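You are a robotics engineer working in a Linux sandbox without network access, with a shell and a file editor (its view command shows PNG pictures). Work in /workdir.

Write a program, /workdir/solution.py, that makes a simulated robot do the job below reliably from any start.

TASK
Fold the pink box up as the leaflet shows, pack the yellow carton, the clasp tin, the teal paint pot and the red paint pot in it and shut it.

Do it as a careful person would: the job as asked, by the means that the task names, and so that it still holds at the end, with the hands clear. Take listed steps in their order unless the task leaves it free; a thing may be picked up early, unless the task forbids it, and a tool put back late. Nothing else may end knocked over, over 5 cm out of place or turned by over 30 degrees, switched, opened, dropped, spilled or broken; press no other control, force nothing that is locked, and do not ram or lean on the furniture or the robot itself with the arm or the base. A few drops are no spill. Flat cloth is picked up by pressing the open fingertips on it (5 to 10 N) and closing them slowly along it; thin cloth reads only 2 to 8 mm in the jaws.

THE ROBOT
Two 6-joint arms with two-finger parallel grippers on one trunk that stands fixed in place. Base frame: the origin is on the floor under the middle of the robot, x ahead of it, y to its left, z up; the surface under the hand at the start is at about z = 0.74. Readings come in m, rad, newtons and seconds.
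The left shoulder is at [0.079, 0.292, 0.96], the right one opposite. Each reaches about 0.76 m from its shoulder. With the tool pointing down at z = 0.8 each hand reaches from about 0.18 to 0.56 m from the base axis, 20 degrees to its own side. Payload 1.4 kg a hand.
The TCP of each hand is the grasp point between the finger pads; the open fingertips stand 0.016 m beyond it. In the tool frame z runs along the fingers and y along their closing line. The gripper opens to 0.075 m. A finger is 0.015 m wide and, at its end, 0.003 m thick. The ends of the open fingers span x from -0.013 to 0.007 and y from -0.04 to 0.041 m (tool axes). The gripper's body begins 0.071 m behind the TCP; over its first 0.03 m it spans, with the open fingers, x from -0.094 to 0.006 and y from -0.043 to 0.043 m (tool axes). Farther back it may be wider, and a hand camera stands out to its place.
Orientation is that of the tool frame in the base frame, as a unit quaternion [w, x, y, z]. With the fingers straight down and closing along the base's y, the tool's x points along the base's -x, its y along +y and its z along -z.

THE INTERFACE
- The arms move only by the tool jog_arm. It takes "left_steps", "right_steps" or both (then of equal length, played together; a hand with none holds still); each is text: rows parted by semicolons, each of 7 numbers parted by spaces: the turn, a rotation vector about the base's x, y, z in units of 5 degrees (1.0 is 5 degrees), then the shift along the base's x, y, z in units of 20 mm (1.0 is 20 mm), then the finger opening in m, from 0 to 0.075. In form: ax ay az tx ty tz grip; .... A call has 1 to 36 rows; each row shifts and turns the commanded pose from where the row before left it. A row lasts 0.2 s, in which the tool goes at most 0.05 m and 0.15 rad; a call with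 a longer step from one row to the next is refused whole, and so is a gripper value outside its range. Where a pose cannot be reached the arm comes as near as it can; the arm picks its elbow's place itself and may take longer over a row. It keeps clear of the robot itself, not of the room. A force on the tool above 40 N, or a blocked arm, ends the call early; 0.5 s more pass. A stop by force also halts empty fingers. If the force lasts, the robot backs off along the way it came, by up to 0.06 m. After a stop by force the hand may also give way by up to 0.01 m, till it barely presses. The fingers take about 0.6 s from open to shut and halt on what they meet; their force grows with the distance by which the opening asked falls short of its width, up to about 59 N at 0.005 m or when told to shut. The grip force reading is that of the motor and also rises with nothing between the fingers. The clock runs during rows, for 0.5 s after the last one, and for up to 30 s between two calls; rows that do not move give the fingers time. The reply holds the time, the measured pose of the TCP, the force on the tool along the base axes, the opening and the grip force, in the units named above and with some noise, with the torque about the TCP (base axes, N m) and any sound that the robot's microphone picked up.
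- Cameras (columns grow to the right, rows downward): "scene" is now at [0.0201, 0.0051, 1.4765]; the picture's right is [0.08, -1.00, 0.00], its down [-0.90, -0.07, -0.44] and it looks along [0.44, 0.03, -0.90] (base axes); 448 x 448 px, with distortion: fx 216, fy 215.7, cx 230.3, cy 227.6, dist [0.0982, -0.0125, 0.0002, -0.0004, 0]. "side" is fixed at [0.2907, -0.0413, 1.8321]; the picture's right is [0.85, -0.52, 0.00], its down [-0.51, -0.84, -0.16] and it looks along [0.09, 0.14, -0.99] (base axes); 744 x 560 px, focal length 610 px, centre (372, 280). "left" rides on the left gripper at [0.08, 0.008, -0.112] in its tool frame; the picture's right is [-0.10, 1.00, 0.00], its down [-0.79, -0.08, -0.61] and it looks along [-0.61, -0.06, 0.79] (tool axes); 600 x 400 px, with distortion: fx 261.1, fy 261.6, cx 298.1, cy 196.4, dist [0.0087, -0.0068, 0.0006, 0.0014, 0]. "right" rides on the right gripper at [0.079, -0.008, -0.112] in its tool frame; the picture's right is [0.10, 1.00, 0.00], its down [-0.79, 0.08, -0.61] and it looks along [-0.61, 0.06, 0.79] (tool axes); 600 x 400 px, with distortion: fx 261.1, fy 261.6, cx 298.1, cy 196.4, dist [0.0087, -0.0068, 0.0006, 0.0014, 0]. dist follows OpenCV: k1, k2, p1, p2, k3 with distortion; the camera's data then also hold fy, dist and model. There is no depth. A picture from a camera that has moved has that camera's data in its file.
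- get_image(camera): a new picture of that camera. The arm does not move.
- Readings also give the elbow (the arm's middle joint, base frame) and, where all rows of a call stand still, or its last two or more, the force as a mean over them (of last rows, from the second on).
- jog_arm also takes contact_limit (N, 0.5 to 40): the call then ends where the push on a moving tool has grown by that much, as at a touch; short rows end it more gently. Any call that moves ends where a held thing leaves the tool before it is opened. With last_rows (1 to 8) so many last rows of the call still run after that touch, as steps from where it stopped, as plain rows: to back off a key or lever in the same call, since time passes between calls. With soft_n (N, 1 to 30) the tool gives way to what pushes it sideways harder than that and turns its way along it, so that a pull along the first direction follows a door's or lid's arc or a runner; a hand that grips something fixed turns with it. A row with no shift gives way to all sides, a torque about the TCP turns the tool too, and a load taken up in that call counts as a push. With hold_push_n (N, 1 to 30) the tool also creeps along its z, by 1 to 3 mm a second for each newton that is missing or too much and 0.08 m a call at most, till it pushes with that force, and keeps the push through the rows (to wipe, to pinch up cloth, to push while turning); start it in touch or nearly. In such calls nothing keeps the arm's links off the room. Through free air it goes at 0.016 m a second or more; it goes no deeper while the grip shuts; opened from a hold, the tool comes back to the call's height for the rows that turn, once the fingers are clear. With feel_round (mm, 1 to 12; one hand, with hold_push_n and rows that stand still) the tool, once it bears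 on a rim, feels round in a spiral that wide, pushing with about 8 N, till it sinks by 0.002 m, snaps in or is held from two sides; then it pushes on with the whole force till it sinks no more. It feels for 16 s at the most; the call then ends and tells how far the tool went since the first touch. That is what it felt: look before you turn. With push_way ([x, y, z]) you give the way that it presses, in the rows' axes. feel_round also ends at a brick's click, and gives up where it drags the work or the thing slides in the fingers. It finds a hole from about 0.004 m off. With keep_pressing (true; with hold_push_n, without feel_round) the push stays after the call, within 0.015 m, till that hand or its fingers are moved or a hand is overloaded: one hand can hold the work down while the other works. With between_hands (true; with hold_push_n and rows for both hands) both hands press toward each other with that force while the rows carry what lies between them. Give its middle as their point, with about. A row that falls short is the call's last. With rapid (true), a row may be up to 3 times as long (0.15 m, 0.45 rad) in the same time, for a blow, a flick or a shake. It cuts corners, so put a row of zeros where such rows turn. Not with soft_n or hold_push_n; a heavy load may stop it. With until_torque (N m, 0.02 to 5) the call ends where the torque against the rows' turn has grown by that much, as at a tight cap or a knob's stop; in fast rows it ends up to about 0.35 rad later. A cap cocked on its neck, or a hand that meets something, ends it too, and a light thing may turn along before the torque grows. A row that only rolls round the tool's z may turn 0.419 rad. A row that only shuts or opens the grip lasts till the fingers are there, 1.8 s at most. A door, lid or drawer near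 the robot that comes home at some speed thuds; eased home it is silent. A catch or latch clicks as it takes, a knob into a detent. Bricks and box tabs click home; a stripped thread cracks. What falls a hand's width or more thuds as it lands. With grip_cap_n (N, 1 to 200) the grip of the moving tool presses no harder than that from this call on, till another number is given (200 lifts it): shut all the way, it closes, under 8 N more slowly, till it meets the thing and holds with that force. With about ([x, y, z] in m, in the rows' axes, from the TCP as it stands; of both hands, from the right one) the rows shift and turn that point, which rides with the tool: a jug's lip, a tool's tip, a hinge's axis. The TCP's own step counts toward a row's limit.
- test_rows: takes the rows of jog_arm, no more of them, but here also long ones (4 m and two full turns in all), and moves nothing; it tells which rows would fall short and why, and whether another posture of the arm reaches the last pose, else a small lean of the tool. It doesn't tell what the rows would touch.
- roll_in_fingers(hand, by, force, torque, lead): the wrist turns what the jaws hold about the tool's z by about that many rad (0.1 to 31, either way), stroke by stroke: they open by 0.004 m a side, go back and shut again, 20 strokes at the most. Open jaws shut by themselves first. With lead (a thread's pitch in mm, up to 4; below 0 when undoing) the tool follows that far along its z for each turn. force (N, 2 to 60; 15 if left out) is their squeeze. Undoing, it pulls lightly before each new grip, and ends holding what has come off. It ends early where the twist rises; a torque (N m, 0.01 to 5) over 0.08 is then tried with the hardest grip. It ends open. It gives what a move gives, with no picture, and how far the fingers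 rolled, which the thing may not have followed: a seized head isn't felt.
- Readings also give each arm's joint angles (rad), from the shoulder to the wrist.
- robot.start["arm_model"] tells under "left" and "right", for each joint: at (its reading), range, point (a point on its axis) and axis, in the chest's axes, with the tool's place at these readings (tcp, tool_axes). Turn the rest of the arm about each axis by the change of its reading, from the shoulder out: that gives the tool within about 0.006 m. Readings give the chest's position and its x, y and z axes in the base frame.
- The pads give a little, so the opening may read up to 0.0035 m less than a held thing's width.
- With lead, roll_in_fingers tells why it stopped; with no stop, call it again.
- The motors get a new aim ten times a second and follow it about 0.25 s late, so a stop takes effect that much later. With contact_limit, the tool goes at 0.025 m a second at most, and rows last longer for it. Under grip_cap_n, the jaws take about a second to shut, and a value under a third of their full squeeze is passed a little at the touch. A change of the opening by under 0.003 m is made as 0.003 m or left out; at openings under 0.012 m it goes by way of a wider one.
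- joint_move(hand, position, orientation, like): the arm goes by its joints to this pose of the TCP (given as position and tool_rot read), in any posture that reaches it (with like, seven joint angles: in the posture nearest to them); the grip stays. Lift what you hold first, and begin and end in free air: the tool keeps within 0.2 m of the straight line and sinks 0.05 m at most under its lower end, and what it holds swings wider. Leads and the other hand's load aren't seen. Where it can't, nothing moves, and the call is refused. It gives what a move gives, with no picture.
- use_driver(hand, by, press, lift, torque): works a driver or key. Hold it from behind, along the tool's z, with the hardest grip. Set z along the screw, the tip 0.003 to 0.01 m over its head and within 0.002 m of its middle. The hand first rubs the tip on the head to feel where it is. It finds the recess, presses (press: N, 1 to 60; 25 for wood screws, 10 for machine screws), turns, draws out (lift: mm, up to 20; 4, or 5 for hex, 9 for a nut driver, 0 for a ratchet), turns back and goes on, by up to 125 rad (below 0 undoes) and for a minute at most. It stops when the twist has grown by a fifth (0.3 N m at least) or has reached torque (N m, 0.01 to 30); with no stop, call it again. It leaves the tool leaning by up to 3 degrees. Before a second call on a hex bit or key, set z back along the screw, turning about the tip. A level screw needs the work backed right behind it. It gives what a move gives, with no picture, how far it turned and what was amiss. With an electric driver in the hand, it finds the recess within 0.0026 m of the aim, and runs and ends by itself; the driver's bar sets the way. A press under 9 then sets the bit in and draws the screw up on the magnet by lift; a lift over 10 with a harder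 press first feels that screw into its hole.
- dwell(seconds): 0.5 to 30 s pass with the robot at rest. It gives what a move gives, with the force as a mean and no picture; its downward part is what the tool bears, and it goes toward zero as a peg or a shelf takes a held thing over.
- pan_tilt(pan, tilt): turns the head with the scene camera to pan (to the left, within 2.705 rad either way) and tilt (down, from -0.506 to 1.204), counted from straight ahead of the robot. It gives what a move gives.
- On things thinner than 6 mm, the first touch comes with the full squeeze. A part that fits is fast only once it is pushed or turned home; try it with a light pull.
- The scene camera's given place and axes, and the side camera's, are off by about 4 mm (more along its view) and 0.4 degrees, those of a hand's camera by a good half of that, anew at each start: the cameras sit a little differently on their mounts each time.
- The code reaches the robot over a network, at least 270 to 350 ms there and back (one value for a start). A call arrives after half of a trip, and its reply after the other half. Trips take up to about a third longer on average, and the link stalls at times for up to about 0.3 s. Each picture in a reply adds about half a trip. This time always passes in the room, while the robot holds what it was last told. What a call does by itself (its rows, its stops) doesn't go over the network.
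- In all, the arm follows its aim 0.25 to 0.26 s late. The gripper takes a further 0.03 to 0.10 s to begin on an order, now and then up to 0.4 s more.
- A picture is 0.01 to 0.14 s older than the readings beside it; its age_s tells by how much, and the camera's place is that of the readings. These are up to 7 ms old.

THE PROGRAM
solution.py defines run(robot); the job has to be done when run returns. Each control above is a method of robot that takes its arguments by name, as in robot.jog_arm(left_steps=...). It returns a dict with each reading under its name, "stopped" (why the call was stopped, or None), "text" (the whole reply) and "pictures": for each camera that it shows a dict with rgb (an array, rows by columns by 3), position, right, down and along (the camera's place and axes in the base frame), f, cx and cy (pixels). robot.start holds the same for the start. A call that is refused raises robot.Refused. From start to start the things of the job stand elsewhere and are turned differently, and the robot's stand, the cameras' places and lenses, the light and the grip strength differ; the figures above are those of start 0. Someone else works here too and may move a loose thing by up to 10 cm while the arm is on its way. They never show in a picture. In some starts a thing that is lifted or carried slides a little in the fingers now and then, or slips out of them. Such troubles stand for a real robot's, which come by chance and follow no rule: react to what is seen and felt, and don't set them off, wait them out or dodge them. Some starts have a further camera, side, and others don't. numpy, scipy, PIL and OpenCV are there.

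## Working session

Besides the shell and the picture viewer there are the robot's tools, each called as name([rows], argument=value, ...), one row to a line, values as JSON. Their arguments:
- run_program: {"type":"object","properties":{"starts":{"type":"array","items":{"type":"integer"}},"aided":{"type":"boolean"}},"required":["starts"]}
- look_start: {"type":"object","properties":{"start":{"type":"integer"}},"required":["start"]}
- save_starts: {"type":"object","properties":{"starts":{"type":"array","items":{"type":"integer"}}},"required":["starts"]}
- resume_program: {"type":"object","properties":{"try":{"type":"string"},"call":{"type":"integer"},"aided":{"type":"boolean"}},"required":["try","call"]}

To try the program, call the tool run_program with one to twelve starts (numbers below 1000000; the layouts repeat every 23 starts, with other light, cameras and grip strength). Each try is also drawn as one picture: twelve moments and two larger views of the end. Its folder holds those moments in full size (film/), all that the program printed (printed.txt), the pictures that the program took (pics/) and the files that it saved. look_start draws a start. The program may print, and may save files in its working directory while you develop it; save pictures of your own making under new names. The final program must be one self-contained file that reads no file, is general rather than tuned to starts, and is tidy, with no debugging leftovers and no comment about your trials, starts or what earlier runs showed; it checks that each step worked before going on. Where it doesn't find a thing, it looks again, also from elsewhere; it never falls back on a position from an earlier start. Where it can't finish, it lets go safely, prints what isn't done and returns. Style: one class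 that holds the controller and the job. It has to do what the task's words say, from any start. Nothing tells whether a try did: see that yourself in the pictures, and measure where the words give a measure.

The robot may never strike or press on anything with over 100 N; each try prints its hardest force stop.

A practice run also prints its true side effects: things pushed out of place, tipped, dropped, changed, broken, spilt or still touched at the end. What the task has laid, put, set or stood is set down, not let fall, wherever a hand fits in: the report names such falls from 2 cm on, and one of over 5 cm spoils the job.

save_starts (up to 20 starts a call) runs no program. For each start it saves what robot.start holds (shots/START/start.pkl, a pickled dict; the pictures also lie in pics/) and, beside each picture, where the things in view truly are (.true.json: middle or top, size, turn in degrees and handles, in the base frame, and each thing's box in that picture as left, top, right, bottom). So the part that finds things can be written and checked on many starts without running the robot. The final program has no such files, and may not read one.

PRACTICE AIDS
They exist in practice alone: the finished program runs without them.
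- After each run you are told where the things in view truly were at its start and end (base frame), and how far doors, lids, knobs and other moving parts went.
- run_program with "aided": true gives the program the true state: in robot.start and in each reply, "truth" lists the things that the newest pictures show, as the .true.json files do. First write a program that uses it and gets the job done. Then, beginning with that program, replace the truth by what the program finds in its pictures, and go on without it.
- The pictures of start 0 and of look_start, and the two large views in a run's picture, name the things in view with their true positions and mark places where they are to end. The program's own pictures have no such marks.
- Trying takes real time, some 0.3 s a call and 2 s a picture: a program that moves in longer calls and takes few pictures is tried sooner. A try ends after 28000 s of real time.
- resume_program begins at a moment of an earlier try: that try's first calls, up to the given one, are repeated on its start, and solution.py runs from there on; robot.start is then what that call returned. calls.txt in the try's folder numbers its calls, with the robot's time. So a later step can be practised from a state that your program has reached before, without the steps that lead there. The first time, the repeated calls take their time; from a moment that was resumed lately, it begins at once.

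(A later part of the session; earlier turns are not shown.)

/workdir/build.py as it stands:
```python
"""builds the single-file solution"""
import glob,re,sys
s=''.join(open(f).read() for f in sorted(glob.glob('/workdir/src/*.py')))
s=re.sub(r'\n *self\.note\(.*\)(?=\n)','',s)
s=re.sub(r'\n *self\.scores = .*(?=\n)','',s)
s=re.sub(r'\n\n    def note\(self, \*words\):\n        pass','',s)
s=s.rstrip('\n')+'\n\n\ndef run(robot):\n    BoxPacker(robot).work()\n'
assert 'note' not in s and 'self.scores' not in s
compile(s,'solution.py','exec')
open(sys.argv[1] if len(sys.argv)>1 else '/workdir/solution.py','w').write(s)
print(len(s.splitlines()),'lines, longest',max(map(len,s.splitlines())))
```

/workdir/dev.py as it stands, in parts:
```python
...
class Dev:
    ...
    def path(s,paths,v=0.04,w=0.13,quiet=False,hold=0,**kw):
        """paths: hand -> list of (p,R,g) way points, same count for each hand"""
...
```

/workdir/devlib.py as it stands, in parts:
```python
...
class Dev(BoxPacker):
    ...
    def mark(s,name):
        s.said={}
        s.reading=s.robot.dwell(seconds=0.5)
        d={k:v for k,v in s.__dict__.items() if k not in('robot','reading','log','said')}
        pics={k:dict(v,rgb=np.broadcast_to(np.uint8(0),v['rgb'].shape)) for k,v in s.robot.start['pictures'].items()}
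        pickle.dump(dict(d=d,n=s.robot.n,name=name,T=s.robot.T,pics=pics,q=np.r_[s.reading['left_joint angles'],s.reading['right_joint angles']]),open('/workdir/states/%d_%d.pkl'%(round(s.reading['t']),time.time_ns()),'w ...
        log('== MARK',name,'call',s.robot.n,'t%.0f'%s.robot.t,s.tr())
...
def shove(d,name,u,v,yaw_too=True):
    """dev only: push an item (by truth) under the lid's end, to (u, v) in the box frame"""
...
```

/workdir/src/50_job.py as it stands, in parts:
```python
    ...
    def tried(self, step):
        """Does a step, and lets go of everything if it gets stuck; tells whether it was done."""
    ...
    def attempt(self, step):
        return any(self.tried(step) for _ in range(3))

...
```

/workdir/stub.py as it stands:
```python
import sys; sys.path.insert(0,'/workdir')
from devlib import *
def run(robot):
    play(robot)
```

```bash
cd /workdir && cat src/50_job.py && cat src/40_things.py
```

```text
    # ------------------------------------------------------------------ the job

    def survey(self):
        """Finds the blank and the things, and calibrates the hands on the blank."""
        for pan in 0, -0.3, 0.3:
            if self.find_box(self.overview(pan)) and self.calibrate():
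                break
        else:
            raise Stuck("the blank cannot be seen")
        picture = self.overview()
        self.table = self.bare_table(picture)
        if not self.find_things(picture):
            self.seek_things()
        self.last = dict(self.things)
        self.table = self.bridged(self.bare_table(picture), 36)
        self.choose_lane()

    def showing(self, picture):
        """How clearly a picture shows each packed thing at its place in the box."""
        return {name: self.match(picture, name, self.in_box(slot), 13, 1.3)[1] for name, slot in self.packed.items()}

    def pack_all(self):
        """Packs the things; those that then do not show in the box from either of two places are sought again."""
        for _ in range(3):
            if abs(wrap(self.place[2] - 180)) > 30 or not self.find_things(self.overview()):
                self.uncover()
            for name in THINGS:
                if name not in self.packed:
                    self.pack(name)
            missing = list(THINGS)
            for v in 30, -30:
                scores = self.showing(self.look(0, v))
                self.note("showing", scores)
                missing = [name for name in missing if scores[name] < THINGS[name].faint]
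                if not missing:
                    return
            for name in missing:
                self.misses[name].append(self.in_box(self.packed.pop(name)))
        raise Stuck("the things would not stay in the box")

    def is_shut(self):
        """Looks whether the lid lies level and hides the things."""
        picture = self.look(0, 0, "back wall", "lid", guesses=(SHUT, AJAR))
        self.note("showing", self.showing(picture))
        return self.folds["back wall"] + self.folds["lid"] > 170 and np.mean(list(self.showing(picture).values())) < 0.45

    def close(self):
        """Shuts the lid; it stays down by itself only with its flap inside the front wall."""
        if self.folds["back wall"] > 30 and self.is_shut():
            return
        self.folds.update(AJAR)
        self.swing_lid("right")
        self.tuck_flap("left")
        if not self.is_shut():
            raise Stuck("the lid did not stay shut")

    def steps(self):
        return {"finding the blank and the things": self.survey, "clearing the way": self.clear_the_way,
                "laying the blank straight": self.lay_blank, "raising the side walls": self.fold_sides,
                "turning the ears in": self.fold_ears, "making the front wall": self.fold_front,
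                "folding the wings": self.fold_wings, "folding the flap": self.fold_flap,
                "packing the things": self.pack_all, "shutting the lid": self.close}

    def withdraw(self):
        """Lets go of everything and takes the hands out of the way."""
        for hand in SIDE:
            with suppress(Stuck, self.robot.Refused):
                self.release(hand, min(75.0, self.opening(hand) + 20))
        for hand in SIDE:
            with suppress(Stuck, self.robot.Refused):
                self.park(hand)

    def tried(self, step):
        """Does a step, and lets go of everything if it gets stuck; tells whether it was done."""
        try:
            step()
            return True
        except (Stuck, self.robot.Refused, ValueError) as trouble:
            print("Trouble:", trouble)
            self.withdraw()
            return False

    def attempt(self, step):
        return any(self.tried(step) for _ in range(3))

    def work(self):
        left = list(itertools.dropwhile(lambda step: self.attempt(step[1]), self.steps().items()))
        self.withdraw()
        print("Not done: " + ", ".join(name for name, _ in left) if left else "The box is folded, packed and shut.")

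    def note(self, *words):
        pass

    # ------------------------------------------------------------------ the table

    @staticmethod
    def read_map(cells, points):
        index = np.round((points[..., :2] - MAP_LOW) / CELL).astype(int).clip(0, np.array(cells.shape) - 1)
        return cells[index[..., 0], index[..., 1]]

    @staticmethod
    def distance(mask):
        """For each cell of the map, how far it is from a mask."""
        return CELL * ndimage.distance_transform_edt(~mask)

    @staticmethod
    def cells():
        return np.stack(np.meshgrid(*map(np.arange, MAP_LOW, MAP_HIGH, (CELL, CELL)), indexing="ij"), -1)

    def covered(self, outlines):
        """The cells of the map that lie under these outlines."""
        return self.paint(self.cells().shape[:2], [(outline[:, :2] - MAP_LOW) / CELL for outline in outlines]) > 0

    def bare_table(self, picture):
        """The cells that are table with nothing on it but the blank and the things found so far."""
        _, colours = self.plan_view(picture, MAP_LOW, MAP_HIGH, CELL)
        logs = cv2.GaussianBlur(np.log(colours + 8), (0, 0), 0.8)
        bare = ((np.hypot(*np.gradient(logs, axis=(0, 1))).max(-1) < 0.025)
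                & (logs.mean(-1) > np.median(logs[50:120].mean(-1)) - 0.55))
        bare |= self.distance(self.footprint()) < 18
        for name, place in self.things.items():
            bare |= self.gap(name, place, self.cells()) < 34
        labels = ndimage.label(ndimage.binary_opening(bare, iterations=2))[0]
        return (labels > 0) & (np.bincount(labels.ravel())[labels] > 2500)

    def bridged(self, mask, gap):
        """A mask with its narrow gaps filled."""
        return self.distance(self.distance(mask) > gap / 2) > gap / 2

    def local(self, points):
        """u and v of points in the box's frame."""
        return np.moveaxis((points[..., :2] - self.place[:2]) @ about(EZ, self.place[2])[:2, :2], -1, 0)

    def inside(self, place):
        return (np.abs(self.local(place)) < (86, 70)).all()

    def ground(self, points):
        """The height of what a thing stands on at these points: the table, or the floor or lid, which it weighs down."""
        u, v = self.local(points)
        return CARD * ((np.abs(u) < 86) & (-70 < v) & (v < 250))

    def footprint(self):
        return self.covered(self.panels(self.place, self.folds))

    # ------------------------------------------------------------------ the things to pack

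    def likeness(self, picture, name, places, margin):
        """How clearly the picture shows a thing, by its edges and its colour, at each place (x, y, turn).

        Colours are compared at `margin` to either side of its top rim and of the near part of its foot.
        """
        thing, normals = THINGS[name], polar(np.arange(0, 360, 15)).T
        rim = normals * thing.width / 2
        if thing.length != thing.width:
            half = np.array([thing.length, thing.width]) / 2
            corners, runs, normals = self.sides(half * [(1, 1), (-1, 1), (-1, -1), (1, -1)])
            rim = np.concatenate([corners + part * runs for part in np.linspace(0.1, 0.9, 6)])
            normals = np.tile(normals, (6, 1))
        cos, sin = polar(places[:, 2:])[..., None]
        rim, normals = (cos * part + sin * part[:, ::-1] * (-1, 1) for part in (rim, normals))
        rim = rim + places[:, None, :2]
        near = ((picture["eye"][:2] - rim) * normals).sum(-1) > 0
        ground = np.broadcast_to(self.ground(places)[:, None], near.shape)

        def colours(out, z):
            points = np.dstack([rim + out * normals, ground + z])
            return np.log(self.sample(picture, self.project(picture, points)) + 8)

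        def edge(inside, outside):
            step = np.linalg.norm(inside - outside, axis=-1)
            return step / (step + 0.15) * (np.minimum(inside, outside).max(-1) > 2.2)

        top = colours(-margin, thing.height)
        edges = edge(top, colours(margin, thing.height)).mean(1) + 0.5 * (
            near * edge(colours(-margin, 0), colours(margin, 0))).sum(1) / near.sum(1).clip(1)
        contrast = top - colours(margin + 6, np.where(near, 0, thing.height))
        tint = (contrast @ np.transpose(thing.tints)).min(-1).clip(-1, 1).mean(1)
        white = np.log(np.percentile(picture["smooth"][::8, ::8].min(-1), 90) + 8)
        hue = (1.6 + 2 * (np.median(top.min(-1), 1) - white)).clip(0.2, 1) if thing.white else 1
        return edges / 1.5 * hue * tint.clip(thing.shape if "q" in picture else 0)

    def match(self, picture, name, middle, reach, finest, odds=None):
        """The place within reach of `middle` where a thing shows best, and how well.

        The search goes from coarse steps to `finest` and leaves out the places of the other things.
        """
        def grid(half, step, swing, yaw_step):
            return np.array(list(itertools.product(*(step * np.arange(-(h // step), h // step + 1) for h in half),
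                                                   np.arange(-swing, swing + 1, yaw_step) if oblong else [0])))

        oblong, step = THINGS[name].length != THINGS[name].width, 4.0
        places = flat(middle) + grid(np.broadcast_to(reach, 2), 1.5 * step, 80, 20)
        if odds is not None:
            places = places[self.read_map(odds, places) > 0.4]
        for other, place in self.things.items():
            if other != name:
                places = places[self.gap(other, place, places) > 10]
        while len(places):
            score = np.concatenate([self.likeness(picture, name, part, max(step, finest))
                                    for part in np.array_split(places, len(places) // 20000 + 1)])
            if odds is not None:
                score *= self.read_map(odds, places)
            best = np.argsort(-score)
            if step < 0.6:
                return places[best[0]], score[best[0]]
            step /= 2
            places = (places[best[:int(10 * step), None]] + grid((2 * step,) * 2, step, 4 * step, 2 * step)).reshape(-1, 3)
        return flat(middle), 0.0

    def odds(self, name):
        """How likely a thing is to be in each cell: on the table or in the box, and not where it was sought in vain."""
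        cells, radius = self.cells(), THINGS[name].width / 2
        odds = (ndimage.uniform_filter(self.table.astype(float), 50, mode="nearest") / 0.6).clip(0, 1)
        odds *= np.maximum(self.distance(self.footprint()), self.distance(self.ground(cells) == 0)) > radius - 4
        if self.last:
            odds *= (0.6 + self.distance(~self.table) / 30).clip(0, 1)
        for miss in self.misses[name]:
            odds[np.linalg.norm(cells - miss[:2], axis=-1) < 25] *= 0.7
        return odds

    def sighting(self, picture, name):
        """Where a picture from the head shows a thing, and how surely. Near its last place a faint showing will do."""
        odds = self.odds(name)
        found = [self.match(picture, name, (470, 0), (290, 520), 4.0, odds)]
        for reach, trust in ((12, 0.42), (40, 0.2), (110, 0.1)) if name in self.last else ():
            place, score = self.match(picture, name, self.last[name], reach, 4.0, odds)
            found.append((place, score + trust * self.read_map(odds, place) ** 2))
        return max(found, key=lambda found: found[1])

    def find_things(self, picture):
        """Finds the things that are not packed yet in a picture from the head; tells whether all showed."""
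        self.things = {name: self.in_box(slot) for name, slot in self.packed.items()}
        while len(self.things) < len(THINGS):
            found = {name: self.sighting(picture, name) for name in THINGS if name not in self.things}
            name = max(found, key=lambda name: found[name][1])
            self.note("head", name, *found[name])
            if found[name][1] < 0.27:
                return False
            self.things[name] = found[name][0]
        return True

    def gripping(self, name, place, pitch, lift=0.0):
        """The aim that takes a thing at a place (x, y, heading of the hand's camera from it), or is `lift` higher."""
        thing, camera = THINGS[name], flat(polar(place[2]))
        axes = about(np.cross(EZ, camera), pitch) @ np.column_stack([camera, np.cross(camera, EZ), -EZ])
        height = self.ground(flat(place)) + max(15.5, thing.height - 11) + lift
        return Aim(flat(place, height) - axes @ PADS, axes, thing.width + 22.0, np.zeros(3))

    @staticmethod
    def gap(name, place, points):
        """How far points are from the outline of a thing, seen from above."""
        thing = THINGS[name]
        local = np.abs((points[..., :2] - place[:2]) @ about(EZ, place[2])[:2, :2])
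        if thing.length == thing.width:
            return np.linalg.norm(local, axis=-1) - thing.width / 2
        beyond = local - (thing.length / 2, thing.width / 2)
        return np.linalg.norm(beyond.clip(0), axis=-1) + beyond.max(-1).clip(None, 0)

    def raised_card(self):
        """Points on the edges of the box that stand above the table."""
        points = self.carried(self.frames(self.place, self.folds), *self.rims[:2])
        return points[points[:, 2] > 6]

    @staticmethod
    def over_card(points, card):
        """How far points stay over or beside raised card."""
        apart = points[:, None] - card
        return np.maximum(np.hypot(apart[..., 0], apart[..., 1]), apart[..., 2]).min(initial=99) - 4

    def clearance(self, hand, aim, card=np.zeros((0, 3)), but=None):
        """How far the gripper stays from the robot (truly and as read), from raised card and from all things but one."""
        corners = GRIPPER + (0, aim.grip / 2, FINGER_END)
        corners = np.vstack([corners, corners * (1, -1, 1)])
        tcp, axes, _ = self.forward(hand, self.joints(hand, aim))
        points = aim.tcp + corners @ aim.axes.T
        x, y, z = np.vstack([points, tcp + corners @ axes.T]).T
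        gaps = [x - TRUNK_FRONT + 3 * (z - TRUNK_TOP).clip(0), np.hypot(x - 60, np.abs(y) - 300) - SHOULDER_RADIUS]
        gaps += [np.maximum(self.gap(name, place, points), points[:, 2] - THINGS[name].height)
                 for name, place in self.things.items() if name != but]
        return min(np.concatenate(gaps).min(), self.over_card(points, card))

    def best_grasp(self, name, place, pitches):
        """The heading and pitch in which a thing at this place is taken most easily, and how easily (1: well).

        The card must not hide it from the hand's camera, and a grasp that was hindered before counts less.
        """
        thing, hand, card = THINGS[name], THINGS[name].hand, self.raised_card()
        home = np.degrees(np.arctan2(300 * SIDE[hand] - place[1], 60 - place[0]))
        top, grasps = flat(place, self.ground(place) + thing.height), []
        for heading in place[2] + np.arange(0, 360, 15 if thing.length == thing.width else 180):
            for pitch in pitches:
                low, high = (self.gripping(name, flat(place, heading), pitch, lift) for lift in (0, 55))
                sight = np.linspace(top, high.tcp + high.axes @ self.mount[hand][0], 30)
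                room = min(self.clearance(hand, low, card, name), self.over_card(sight, card))
                ease = min(1, self.slack(hand, low) / 0.15, self.slack(hand, high) / 0.15, room / 15)
                ease -= 0.5 * sum(np.linalg.norm(at[:2] - place[:2]) < 15 and abs(wrap(heading - at[2])) < 20
                                  and abs(pitch - tried) < 10 for at, tried in self.hindered)
                grasps.append((ease - abs(pitch - 22) / 200 - abs(wrap(heading - home)) / 900, wrap(heading), pitch, ease))
        return max(grasps)[1:]

    def seek_things(self):
        """Looks for the things from the head, and again with the head turned if one does not show."""
        if not any(self.find_things(self.overview(pan)) for pan in (0, -0.4, 0.4)):
            raise Stuck("not all of the things can be seen")

    def spy(self, name, hover):
        """Looks for a thing from an aim near its place; gives how far off that it is, or None if it does not show."""
        hand, expected = THINGS[name].hand, self.things[name]
        self.travel({hand: hover}, over=60 if np.linalg.norm(hover.tcp - self.aim[hand].tcp) < 40 else 125)
        self.settle(hand, within=1.5)
        picture = self.shoot(hand)
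        place, score = max(self.match(picture, name, expected, 18, 1.3),
                           self.match(picture, name, expected, 80, 1.3, self.table * self.odds(name)),
                           key=lambda found: found[1])
        moved = np.linalg.norm(place[:2] - expected[:2])
        self.note("seen", name, place, score, moved)
        if score < (0.35 if moved < 12 else 0.53):
            self.misses[name].append(expected)
            return None
        self.things[name] = self.last[name] = place
        return moved

    def grip(self, name, place, pitch):
        """Comes down on a thing and shuts the fingers on it; lets go again if they do not hold it."""
        hand, aim = THINGS[name].hand, self.gripping(name, place, pitch)
        if not self.go(hand, aim._replace(tcp=aim.tcp + 36 * EZ), aim, speed=80):
            self.hindered.append((place, pitch))
        elif self.go(hand, aim._replace(grip=0), grip_cap_n=18) and self.holds(name):
            self.things[name] = place
            return True
        elif self.opening(hand) < 10:
            self.misses[name].append(place)
        self.release(hand, aim.grip)
        return False

    def take(self, name, pitches):
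        """Closes in on a thing till two looks agree, and grips it. Gives the pitch, or None if that failed."""
        thing, hand = THINGS[name], THINGS[name].hand
        self.park(OTHER[hand])
        for look in range(5):
            heading, pitch, ease = self.best_grasp(name, self.things[name], pitches)
            grasp = flat(self.things[name], heading)
            try:
                moved = self.spy(name, self.viewpoint(hand, grasp, 240) if ease < 0
                                 else self.gripping(name, grasp, pitch, 45 if look else 60))
            except Stuck:
                self.hindered.append((grasp, pitch))
                raise
            if moved is None:
                break
            place = self.things[name]
            place[2] = heading + (wrap(place[2] - heading, 180) if thing.length != thing.width else 0)
            if look and moved < 3:
                if ease < 0:
                    self.draw_clear(name)
                elif self.grip(name, place, pitch):
                    return pitch
                break
        self.seek_things()
        return None

    def room(self, name, taken):
        """For each cell, how far a thing could reach out there on bare table, off the taken cells and the other things."""
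        gaps = [self.gap(other, place, self.cells()) - 30 for other, place in self.things.items() if other != name]
        return np.min([self.distance(taken) - 22, self.distance(~self.table) - 12, *gaps], 0)

    def draw_clear(self, name):
        """Draws a thing that cannot be gripped where it stands by its top, into the open and into better reach."""
        thing, hand, place = THINGS[name], THINGS[name].hand, self.things[name]
        top = flat(place, self.ground(place) + thing.height)
        goals = top + [flat(50 * polar(angle)) for angle in range(0, 360, 15)]
        short = (thing.length / 2 - self.read_map(self.room(name, self.footprint()), goals)).clip(0)
        goal = goals[np.argmin(np.linalg.norm(goals[:, :2] - (400, 250 * SIDE[hand]), axis=1) + 3 * short)]
        across_arm = unit(np.cross(EZ, top - (60, 300 * SIDE[hand], 0)))
        axes = self.stance(hand, across_arm, pitch=min(33, self.pitch_for(top)))
        self.press({hand: (top, axes)}, 7)
        self.go(hand, self.tip_at(goal, axes, force=3.5 * unit(goal - top) - 7 * EZ), speed=40)
        self.let_go(hand)
        self.last[name] = flat(goal, place[2])

    def holds(self, name):
        return abs(self.opening(THINGS[name].hand) + 1 - THINGS[name].width) < 4

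    def bring(self, name, pitch, goal, beside=np.zeros(3)):
        """Carries the gripped thing low over what is in the way and down to its goal; tells whether it got there.

        A thing that has slid in the fingers hangs lower, and comes to stand a little early.
        """
        hand, card = THINGS[name].hand, self.raised_card()
        tcp, axes = self.true_pose(hand)
        start = flat(tcp + axes @ PADS, np.degrees(np.arctan2(axes[1, 0], axes[0, 0])))
        base = np.array([60, 300 * SIDE[hand]])
        homes = [np.degrees(np.arctan2(*(base - place[:2])[::-1])) for place in (start, goal)]
        swing = wrap(homes[1] - homes[0]) + wrap(goal[2] - homes[1]) - wrap(start[2] - homes[0])
        parts = np.linspace(0, 1, 3 + int(np.linalg.norm(goal[:2] - start[:2]) / 25 + abs(swing) / 20))
        places = start + parts[:, None] * (*(goal + beside - start)[:2], swing)
        heights = [card[self.gap(name, place, card) < 35, 2].max(initial=22) + 21 for place in places]
        aims = [self.gripping(name, place, pitch, height - self.ground(place))._replace(grip=0)
                for place, height in zip(places, heights)]
        if not (self.go(hand, *aims, speed=140, laden=True) and self.holds(name)):
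            return False
        self.settle(hand, within=1.2)
        down = self.gripping(name, goal, pitch)._replace(grip=0)
        aims = [down._replace(tcp=down.tcp + shift) for shift in (beside + 14 * EZ, 6 * EZ)]
        if not (self.go(hand, *aims, speed=60, laden=True) and self.holds(name) and self.error(hand) < 9):
            return False
        if self.true_pose(hand)[0][2] < aims[-1].tcp[2] + 2.5:
            self.settle(hand, within=1.5)
            self.go(hand, down, speed=40)
        return True

    def put(self, name, pitch, goal, beside=np.zeros(3)):
        """Sets the gripped thing down at its goal, or else where it came from; tells whether it got to its goal.

        A thing that has slipped out of the fingers is sought under the hand first.
        """
        thing = THINGS[name]
        done = self.bring(name, pitch, goal, beside)
        if not done and self.holds(name):
            self.bring(name, pitch, self.things[name])
        self.things[name] = self.last[name] = goal if done else flat(self.tip(thing.hand), goal[2])
        self.release(thing.hand, thing.width + 9)
        if not done:
            self.seek_things()
        return done

    def stations(self):
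        return [np.add(station.place, (0, self.lane, 0)) for station in STATIONS.values()]

    def swept(self):
        """The cells that the box and the hands beside it pass over during the whole job."""
        strokes = [self.place]
        while len(strokes) < 8:
            strokes.append(self.next_stroke(strokes[-1]))
        outlines = []
        for start, end in zip(strokes, strokes[1:]):
            for part in np.linspace(0, 1, 7):
                outlines += self.panels(self.on_stroke(start, end, part), {})
        places = self.stations()
        for start, end, station in zip([places[0], *places], places, STATIONS.values()):
            outlines += [panel for place in np.linspace(start, end, 13) for panel in self.panels(place, station.folds)]
            left, right, near, far = station.room
            outlines.append(flat(end) + np.array([(left, near, 0), (right, near, 0), (right, far, 0), (left, far, 0)])
                            @ about(EZ, end[2]).T)
        return self.covered(outlines)

    def choose_lane(self):
        """Puts the work in the middle of the free stretch of the table, as far as both hands reach there."""
        free = self.table[55:105].all(0)
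        labels = ndimage.label(free)[0]
        widest = np.flatnonzero(labels == np.bincount(labels[free]).argmax())
        self.lane = float(np.clip(MAP_LOW[1] + CELL * widest.mean() + 30, -35, 40))

    def spare_place(self, name, pitch, swept):
        """The nearest place off the box's way, on bare table, from which a thing is easy to take again."""
        thing, cells, room = THINGS[name], self.cells(), self.room(name, swept)
        reach = np.linalg.norm(cells - (60, 300 * SIDE[thing.hand]), axis=-1)
        cost = (np.linalg.norm(cells - self.things[name][:2], axis=-1) + 3 * (reach - 480).clip(0)
                + 3 * (290 - reach).clip(0) + 1e3 * (SIDE[thing.hand] * (cells[..., 1] - self.lane) < 0)
                + 8 * (thing.length / 2 + 10 - room).clip(0))
        cost[room < thing.width / 2] = np.inf
        for index in np.argsort(cost[::3, ::3], axis=None)[:300]:
            place = flat(cells[::3, ::3].reshape(-1, 2)[index], 0)
            heading, _, ease = self.best_grasp(name, place, (pitch,))
            if ease > 0.5 and self.best_grasp(name, place, PACKING_PITCHES)[2] > 0.7:
                return flat(place, heading)
        raise Stuck(f"there is no room to put the {name} aside")

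    def put_aside(self, name, swept):
        pitch = self.take(name, ALL_PITCHES)
        if pitch is not None:
            self.put(name, pitch, self.spare_place(name, pitch, swept))

    def clear_the_way(self):
        """Puts those things aside that the box or the hands would meet."""
        swept = self.swept()
        for _ in range(12):
            in_way = [name for name, place in self.things.items()
                      if self.gap(name, place, self.cells()[swept]).min() < 12 and not self.inside(place)]
            if not in_way:
                return
            self.put_aside(min(in_way, key=lambda name: (THINGS[name].hand, -THINGS[name].length)), swept)
        raise Stuck("the table could not be cleared for the box")

    def in_box(self, slot):
        """The place and heading in the world that belong to a place and heading in the box."""
        return flat(self.spot(*slot[:2]), self.place[2] + slot[2])

    def under_lid(self, name):
        """Whether a thing on the table stands under the open lid or right against it."""
        card, place = self.raised_card(), self.things[name]
        return not self.ground(place) and self.gap(name, place, card[self.local(card)[1] > 116]).min(initial=99) < 12

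    def uncover(self):
        """Swings the open lid ahead, seeks the things, puts aside what was under it, and swings it back.

        Once the tin is packed, the fingers have no room on the side wall, and the things are only sought.
        """
        if "clasp tin" in self.packed:
            self.seek_things()
            return
        self.set_box(2, 20, 40)
        self.seek_things()
        self.clear_the_way()
        self.set_box(3, 20, 100)

    def pack(self, name):
        """Sets a thing in its place in the box. One that has fallen into the box out of the hand's reach stays there."""
        thing, patience = THINGS[name], len(self.misses[name]) + 2
        for _ in range(8):
            if thing.hand == "right" and (self.under_lid(name) or len(self.misses[name]) >= patience):
                self.uncover()
                patience = len(self.misses[name]) + 3
            self.look(0, 0)
            place = self.things[name]
            if self.best_grasp(name, place, PACKING_PITCHES)[2] >= 0.4:
                pitch = self.take(name, PACKING_PITCHES)
                if pitch is not None and self.put(name, pitch, self.in_box(thing.slot), self.way(thing.beside, 0)):
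                    self.packed[name] = thing.slot
                    return
            elif self.inside(place):
                self.packed[name] = (*self.local(place), place[2] - self.place[2])
                return
            else:
                self.put_aside(name, self.footprint())
        raise Stuck(f"the {name} could not be put into the box")
```

```bash
cd /workdir && cat > solution.py <<'E'
import sys; sys.path.insert(0,'/workdir')
from devlib import *
def run(robot):
    d=Dev(robot); name='clasp tin'
    shove(d,name,0,238); d.mark('shoved')
    d.tried(partial(d.pack,'yellow carton')); d.attempt(d.pack_all); d.mark('pack_all'); d.attempt(d.close); d.mark('close')
E
cat show.sh; grep MARK runs/099_start167/log.txt; cat src/00_head.py
```

```text
show () 
{ 
    awk -v a=$2 -v b=$3 '{ if (match($0,/^#[0-9]+/)) n=substr($0,2,RLENGTH-1)+0; if (n>=a && n<=b) print }' runs/$1/log.txt | sed 's/<fold_front//; s/<attempt//; s/  */ /g' | cut -c1-190
}
== MARK survey call 58 t101  | 420 -22 1 y-106 t0
== MARK clear_the_way call 96 t156  | 420 -22 1 y-106 t0
== MARK lay_blank call 105 t175  | 381 -30 2 y-93 t0
== MARK fold_sides call 157 t293 LS=82 RS=83 LFE=-9 RFE=-14 LBE=-9 RBE=-14 | 378 -29 2 y-93 t0
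== MARK fold_ears call 208 t389 LS=78 RS=80 LFE=78 RFE=81 LBE=88 RBE=87 | 378 -28 1 y-93 t0
== MARK fold_front call 257 t476 LS=89 RS=89 LFE=90 RFE=90 LBE=87 RBE=87 FW=89 WT=81 IW=98 | 414 -28 2 y-48 t0
== MARK fold_wings call 343 t649 LS=90 RS=89 LBE=87 RBE=86 WT=81 IW=98 BW=15 LW=100 RW=100 | 351 -36 1 y-89 t0
== MARK fold_flap call 372 t718 LS=90 RS=89 LBE=87 RBE=86 WT=81 BW=15 LW=100 RW=100 FL=54 | 393 27 1 y-179 t0
== MARK pack_all call 480 t907 LS=90 RS=89 LFE=90 RFE=90 LBE=87 RBE=86 FW=89 WT=81 IW=98 BW=15 | 394 27 1 y-179 t0
== MARK close call 508 t967 RS=90 RFE=90 RBE=89 FW=89 WT=81 IW=98 BW=88 LID=94 RW=100 FL=85 | 394 32 1 y-179 t0
"""Folds the pink mailer box, packs the four things of the kit into it and shuts it.

Lengths are in mm, angles of the card in degrees, joint angles in rad. The world frame is the
robot's base frame lifted to the table top. The box has a frame of its own in the middle of its
floor: u runs across it, v towards the lid.
"""
import itertools
import re
from collections import namedtuple
from contextlib import suppress
from functools import partial

import cv2
import numpy as np
from scipy import ndimage
from scipy.optimize import least_squares
from scipy.spatial.transform import Rotation

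EX, EY, EZ = np.eye(3)
ORIGIN = 740.0 * EZ
SIDE = {"left": 1, "right": -1}
OTHER = {"left": "right", "right": "left"}

# The arms.
JOINT_RANGE = np.array([[-2.58, 2.58], [-1.536, 2.059], [0.035, 3.054],
                        [-1.536, 1.536], [0.035, 3.107], [-2.059, 2.059]])
JOINT_STIFFNESS = 1e3 * np.array([320, 350, 350, 17, 16.5, 10])
JOINT_FRICTION = 1e-3 * np.array([0.7, 1.5, 1.5, 4.5, 4.5, 5.0])
UPPER_ARM, FOREARM, WRIST, ELBOW_KINK = 264.0, 252.24, 74.0, 0.24017
WRIST_TO_TCP = np.array([44.0, 0.0, 166.3])
# How far the fingers reach beyond the TCP, and where their pads hold a thing (tool axes).
FINGER_END, PADS = 16.0, (-3, 0, 7)
# What a hand is to do: where its TCP is to be, its tool axes, its opening and the force that it is to exert.
Aim = namedtuple("Aim", "tcp axes grip force")
# A jog row, with the aim, the commanded pose and the joints' last directions that it leaves, and the aims to come.
Row = namedtuple("Row", "text aim pose heading rest")
# Spread of an arm's errors: joint zeros, place of the shoulder, place and turn of its camera.
ARM_SPREAD = np.array([.015, .015, .015, .07, .04, .04, 25, 10, 10, 2, 2, 2, .005, .005, .005])

# Corners of a gripper from the middle of its fingertips: x, y outside the finger, z (tool axes).
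GRIPPER = np.array([(7, 3, 0), (-13, 3, 0), (6, 12, -28), (-40, 12, -28), (6, 33, -62), (-94, 33, -80),
                    (6, 38, -114), (-94, 38, -120), (82, -10, -128), (114, -10, -148)])
TRUNK_FRONT, TRUNK_TOP, SHOULDER_RADIUS = 157.0, 124.0, 75.0

# The things to pack: the hand that takes each, its size, the sums of log red, green and blue by which it
# stands out from the table, whether its top is white, how far its shape alone counts from near, how clearly
# it has to show in the box, its place and heading there, and how far beside that place it comes down.
# The lid's wings need the room along the side walls.
Thing = namedtuple("Thing", "hand length width height tints white shape faint slot beside")
THINGS = {
    "yellow carton": Thing("right", 85, 48, 26, [(3, 3, -3)], False, 0.6, 0.32, (27, 20, 0), 0),
    "clasp tin": Thing("right", 50, 50, 22, [(3, 3, 3)], True, 1.0, 0.42, (-41, 20, 0), -6),
    "teal paint pot": Thing("left", 34, 34, 32, [(-4, 4, 0), (-4, -2, 6)], False, 0.5, 0.4, (-32, -29, -90), 0),
    "red paint pot": Thing("left", 34, 34, 32, [(4, -4, 0), (6, 10, -16)], False, 0.5, 0.27, (32, -29, -90), 0),
}
PACKING_PITCHES = (16, 24, 32)
ALL_PITCHES = (-24, -16, -8, 0, 8, 16, 24, 32, 41, 50)

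# The map of the table, and how far out the trunk hides the table from the head.
CELL, MAP_LOW, MAP_HIGH, HIDDEN = 4.0, (150, -620), (860, 620), 200.0

# The blank: each panel with its parent, a point of its crease, the way out from it, its corners.
CARD = 2.5
Panel = namedtuple("Panel", "parent crease out corners")


def across(near_width, near, far_width, far):
    """Corners of a panel that lies across the middle line of the blank."""
    return [(-near_width, near), (near_width, near), (far_width, far), (-far_width, far)]


PANELS = {
    "floor": Panel(None, (0, 0), (0, 1), across(86.5, -71.5, 86.5, 71.5)),
    "front wall": Panel("floor", (0, -71.5), (0, -1), across(87.5, -71.5, 87.5, -116.6)),
    "wall top": Panel("front wall", (0, -116.6), (0, -1), across(84, -116.6, 84, -123.4)),
    "inner wall": Panel("wall top", (0, -123.4), (0, -1), across(84, -123.4, 81.5, -167)),
    "back wall": Panel("floor", (0, 71.5), (0, 1), across(87.5, 71.5, 87.5, 116.6)),
    "lid": Panel("back wall", (0, 116.6), (0, 1), across(82, 116.6, 82, 250)),
    "flap": Panel("lid", (0, 250), (0, 1), across(77, 250, 66, 288)),
}
for _name, _parent, _crease, _out, _corners in [
        ("side", "floor", (86.5, 0), (1, 0), [(86.5, -68.2), (132, -68.2), (132, 68.2), (86.5, 68.2)]),
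        ("front ear", "{} side", (110, -68.2), (0, -1),
         [(89.5, -68.2), (130, -68.2), (130, -106), (120, -127), (89.5, -127)]),
        ("back ear", "{} side", (110, 68.2), (0, 1),
         [(89.5, 68.2), (130, 68.2), (130, 101), (120, 121.5), (89.5, 121.5)]),
        ("wing", "lid", (82, 183), (1, 0),
         [(82, 123.5), (94, 127.5), (104, 138), (119.5, 165), (119.5, 229), (82, 244.4)]),
        ("tab", "inner wall", (48, -167), (0, -1), [(31, -167), (64.5, -167), (64, -170), (31.5, -170)])]:
    for _hand, _side in SIDE.items():
        _flip = np.array([-_side, 1])
        PANELS[f"{_hand} {_name}"] = Panel(_parent.format(_hand), _crease * _flip, _out * _flip, _corners * _flip)

SIDES_UP = {f"{hand} {name}": angle for hand in SIDE for name, angle in (("side", 90), ("front ear", 90), ("back ear", 88))}
TRAY = {**SIDES_UP, "front wall": 90, "wall top": 81, "inner wall": 99}
SPRUNG = {"front wall": 48, "wall top": 54, "inner wall": 55}
# The angles between which panels that nothing holds come to rest.
RESTS = {"side": (0, 88), "front ear": (-16, 84), "flap": (-16, 64), "": (-16, 104)}
SHUT, AJAR = {"back wall": 88, "lid": 93, "flap": 86}, {"back wall": 45, "lid": 42, "flap": 55}

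# Where the box stands for each part of the work (x, y from the lane, turn), how far it is folded when
# it gets there, and the room that the hands need beside it (from and to in u, from and to in v).
Station = namedtuple("Station", "place folds room")
STATIONS = {
    "sides": Station((372, 0, -90), {}, (-215, 215, -5, 90)),
    "front": Station((417, 0, -48), SIDES_UP, (-60, 25, -250, 0)),
    "wings": Station((350, 0, -90), TRAY, (-220, 220, 180, 270)),
    "lid": Station((400, 60, -180), TRAY, (-80, 5, 0, 390)),
}
PIVOT = 60.0
# Points near the blank's rim by which it is drawn over the table.
HOLDS = [(0, -140), (0, 266)] + [(side * u, v) for side in (1, -1) for u, v in
                                 ((108, -95), (108, 0), (108, 92), (98, 195), (55, -140), (45, 266), (50, 0), (50, 150))]


class Stuck(Exception):
    """The job cannot go on."""


def turn(vector):
    """Rotation matrix of a rotation vector."""
    return cv2.Rodrigues(np.asarray(vector, float))[0]


def turn_of(matrix):
    """Rotation vector of a rotation matrix."""
    return Rotation.from_matrix(matrix).as_rotvec()


def about(axis, degrees):
    return turn(np.asarray(axis) * np.radians(degrees))


def unit(vectors):
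    return vectors / np.maximum(np.linalg.norm(vectors, axis=-1, keepdims=True), 1e-9)


def flat(point, z=0.0):
    """The point over or under the given one at height z."""
    return np.array([point[0], point[1], z], float)


def polar(degrees):
    return np.array([np.cos(np.radians(degrees)), np.sin(np.radians(degrees))])


def wrap(degrees, period=360):
    return (degrees + period / 2) % period - period / 2
```

resume_program(try="099_start167", call=372, aided=true)

```text
start 167: the program ran to its end; ended at 1142 s after 216 calls; force stops 0; side effects: none; picture: runs/103_start167/film.png
truly, at the start (base frame, m): pink box middle [0.42, -0.022, 0.741], turned -106.0 degrees; yellow carton middle [0.284, -0.298, 0.753], turned -34.0 degrees; pink box inside top [0.422, -0.023, 0.743], turned -106.0 degrees; clasp tin middle [0.523, -0.281, 0.751], turned -56.0 degrees; teal paint pot middle [0.553, 0.125, 0.756], turned 108.0 degrees; red paint pot middle [0.29, 0.164, 0.756], turned -164.0 degrees; pink box inner wall middle [0.281, 0.018, 0.741], turned to 0.0 degrees (shut 90.0, open 0.0); pink box wall top middle [0.305, 0.011, 0.741], turned to -0.0 degrees (shut 90.0, open 0.0); pink box right side middle [0.39, -0.127, 0.741], turned to 0.0 degrees (shut 90.0, open 0.0); pink box front wall middle [0.33, 0.004, 0.741], turned to -0.0 degrees (shut 90.0, open 0.0); pink box left front ear middle [0.358, 0.11, 0.741], turned to -0.0 degrees (shut 90.0, open 0.0); pink box right front ear middle [0.297, -0.1, 0.741], turned to -0.0 degrees (shut 90.0, open 0.0); pink box right back ear middle [0.48, -0.153, 0.741], turned to 0.0 degrees (shut 90.0, open 0.0); pink box left side middle [0.451, 0.083, 0.741], turned to 0.0 degrees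 (shut 90.0, open 0.0); pink box back wall middle [0.511, -0.048, 0.741], turned to -0.0 degrees (shut 90.0, open 0.0); pink box right lid wing middle [0.572, -0.169, 0.741], turned to 0.0 degrees (shut 90.0, open 0.0)
truly, at the end (base frame, m): pink box middle [0.394, 0.03, 0.741], turned 180.0 degrees; yellow carton middle [0.368, 0.01, 0.756], turned 0.0 degrees; pink box inside top [0.394, 0.028, 0.743], turned 180.0 degrees; clasp tin middle [0.436, 0.008, 0.754], turned -97.0 degrees; teal paint pot middle [0.425, 0.058, 0.759], turned 33.0 degrees; red paint pot middle [0.363, 0.059, 0.759], turned 166.0 degrees; pink box lid middle [0.394, 0.024, 0.783], turned to 93.7 degrees (shut 90.0, open 0.0); pink box wall top middle [0.394, 0.099, 0.787], turned to 81.1 degrees (shut 90.0, open 0.0); pink box right lid wing middle [0.315, 0.027, 0.766], turned to 100.2 degrees (shut 90.0, open 0.0); pink box right side middle [0.307, 0.031, 0.764], turned to 89.5 degrees (shut 90.0, open 0.0); pink box inner wall middle [0.394, 0.095, 0.765], turned to 97.9 degrees (shut 90.0, open 0.0); pink box lid flap middle [0.394, 0.091, 0.762], turned to 86.3 degrees (shut 90.0, open 0.0); pink box front wall middle [0.394, 0.102, 0.764], turned to 89.4 degrees (shut 90.0, open 0.0); pink box right back ear middle [0.332, -0.038, 0.764], turned to 89.5 degrees (shut 90.0, open 0.0); pink box back wall middle [0.394, -0.042, 0.764], turned to 89.1 degrees (shut 90.0, open 0.0); pink box left lid wing middle [0.473, 0.026, 0.766], turned to 99.6 degrees (shut 90.0, open 0.0)
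truly, parts that move: pink box inner wall turns from 90 (shut) to 0 (open) degrees: 0 at the start, 0 to 97.9 on the way, 97.9 at the end; pink box wall top turns from 90 (shut) to 0 (open) degrees: -0 at the start, -0 to 81.1 on the way, 81.1 at the end; pink box right side turns from 90 (shut) to 0 (open) degrees: 0 at the start, 0 to 89.5 on the way, 89.5 at the end; pink box front wall turns from 90 (shut) to 0 (open) degrees: -0 at the start, -0 to 89.5 on the way, 89.4 at the end; pink box left front ear turns from 90 (shut) to 0 (open) degrees: -0 at the start, -0 to 89.6 on the way, 89.6 at the end; pink box right front ear turns from 90 (shut) to 0 (open) degrees: -0 at the start, -0 to 89.7 on the way, 89.6 at the end; pink box right back ear turns from 90 (shut) to 0 (open) degrees: 0 at the start, 0 to 90.2 on the way, 89.5 at the end; pink box left side turns from 90 (shut) to 0 (open) degrees: 0 at the start, 0 to 90 on the way, 89.6 at the end
clasp tin w 49.0 -> [0.403, -0.316, 0.751] 0
```

```bash
cd /workdir && grep -v '^#' runs/103_start167/log.txt | cut -c1-200 | head -80; cp stub.py solution.py
```

```text
resumed fold_flap # 372 dq -0.0018
SHOVED clasp tin [-26.6 258.8   0. ]
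== MARK shoved call 387 t753 RFE=90 WT=81 RW=100 FL=54 | 393 27 1 y-179 t0
   LOOK #389 share 0.88 [ 399.8   27.1 -179.1] err [ 6.8  0.1 -0.1] 
   note seen yellow carton [ 289.  -299.5  -33. ] 0.77 3.0 T [ 284. -298.  -34.]
   note seen yellow carton [ 289.  -299.5  -33. ] 0.79 0.0 T [ 284. -298.  -34.]
   LOOK #406 share 0.87 [ 400.1   27.1 -179.1] err [ 7.1  0.1 -0.1] 
   note seen yellow carton [ 352.5 -322.     0. ] 0.76 2.5 T [ 347. -319.    0.]
   note seen yellow carton [ 352. -322.    0.] 0.75 0.5 T [ 347. -319.    0.]
   note head clasp tin [ 553.5 -312.5    0. ] 0.42 T [ 428. -234.  -81.]
   LOOK #431 share 0.87 [ 399.7   27.3 -179.2] err [ 6.7  0.3 -0.2] 
   note seen clasp tin [ 613.5 -391.     0. ] 0.32 98.8 T [ 428. -234.  -81.]
   note head clasp tin [339.  55.   0.] 0.29 T [ 428. -234.  -81.]
   LOOK #441 share 0.86 [ 399.8   27.3 -179.2] err [ 6.8  0.3 -0.2] 
   note seen clasp tin [327.5  61.    0. ] 0.43 12.97 T [ 428. -234.  -81.]
   note head clasp tin [237.  46.   0.] 0.29 T [ 428. -234.  -81.]
   LOOK #463 share 0.96 [351.4 -34.8 -89.3] err [ 5.4 -0.8  0.7] BW 17/15
   note seen clasp tin [ 433. -236.    0.] 0.69 2.92 T [ 428. -234.  -81.]
   note seen clasp tin [ 432.5 -236.5    0. ] 0.67 0.71 T [ 428. -234.  -81.]
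   LOOK #494 share 0.89 [ 396.2   25.  -180. ] err [   3.2   -0.  -360. ] BW 15/15
   LOOK #496 share 0.87 [ 400.2   24.8 -180.4] err [   7.2   -0.2 -360.4] 
   note seen clasp tin [ 549.  -321.5    0. ] 0.73 3.35 T [ 542. -320.  -96.]
   note seen clasp tin [ 548.  -322.5    0. ] 0.71 1.41 T [ 542. -320.  -96.]
   LOOK #515 share 0.87 [ 398.6   26.  -180.3] err [   5.6    1.  -360.3] 
   note seen teal paint pot [462. 232.   0.] 0.76 4.03 T [458. 231. 107.]
   note seen teal paint pot [461.5 233.    0. ] 0.77 1.12 T [458. 231. 107.]
   LOOK #535 share 0.84 [ 399.6   24.9 -180.4] err [   6.6   -0.1 -360.4] 
   note seen red paint pot [294.5 166.    0. ] 0.76 4.24 T [ 290.  164. -164.]
   note seen red paint pot [294. 166.   0.] 0.77 0.5 T [ 290.  164. -164.]
   LOOK #560 share 0.84 [ 397.3   26.  -180.1] err [   4.3    1.  -360.1] 
   note showing 0.60 0.57 0.71 0.39
== MARK pack_all call 561 t1083 LS=90 RS=89 RFE=90 LBE=87 RBE=86 FW=89 WT=81 IW=98 BW=15 RW=100 | 393 25 1 y180 t0
   LOOK #587 share 0.83 [ 401.4   32.1 -180.2] err [   7.4    2.1 -360.2] BW 86/89 LID 93/94
   LOOK #587 share 0.83 [ 401.4   32.2 -180.2] err [   7.4    2.2 -360.2] BW 86/89 LID 93/94
   note showing 0.35 0.39 0.22 0.18
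== MARK close call 588 t1142 RS=90 RBE=90 FW=89 WT=81 IW=98 BW=89 LID=94 LW=100 RW=100 FL=86 | 394 30 1 y180 t0
```

```bash
cd /workdir && python build.py && wc -l solution.py && awk 'length>125' solution.py | wc -l && cp solution.py fallback_104.py && rm -rf old/src_104 && cp -r src old/src_104 && python -m pyflakes solution.py 2>&1 | head; grep -n "note\|import" solution.py | head -20
```

```text
1812 lines, longest 125
1812 solution.py
0
python3.13: No module named pyflakes
7:import itertools
8:import re
9:from collections import namedtuple
10:from contextlib import suppress
11:from functools import partial
13:import cv2
14:import numpy as np
15:from scipy import ndimage
16:from scipy.optimize import least_squares
17:from scipy.spatial.transform import Rotation
```

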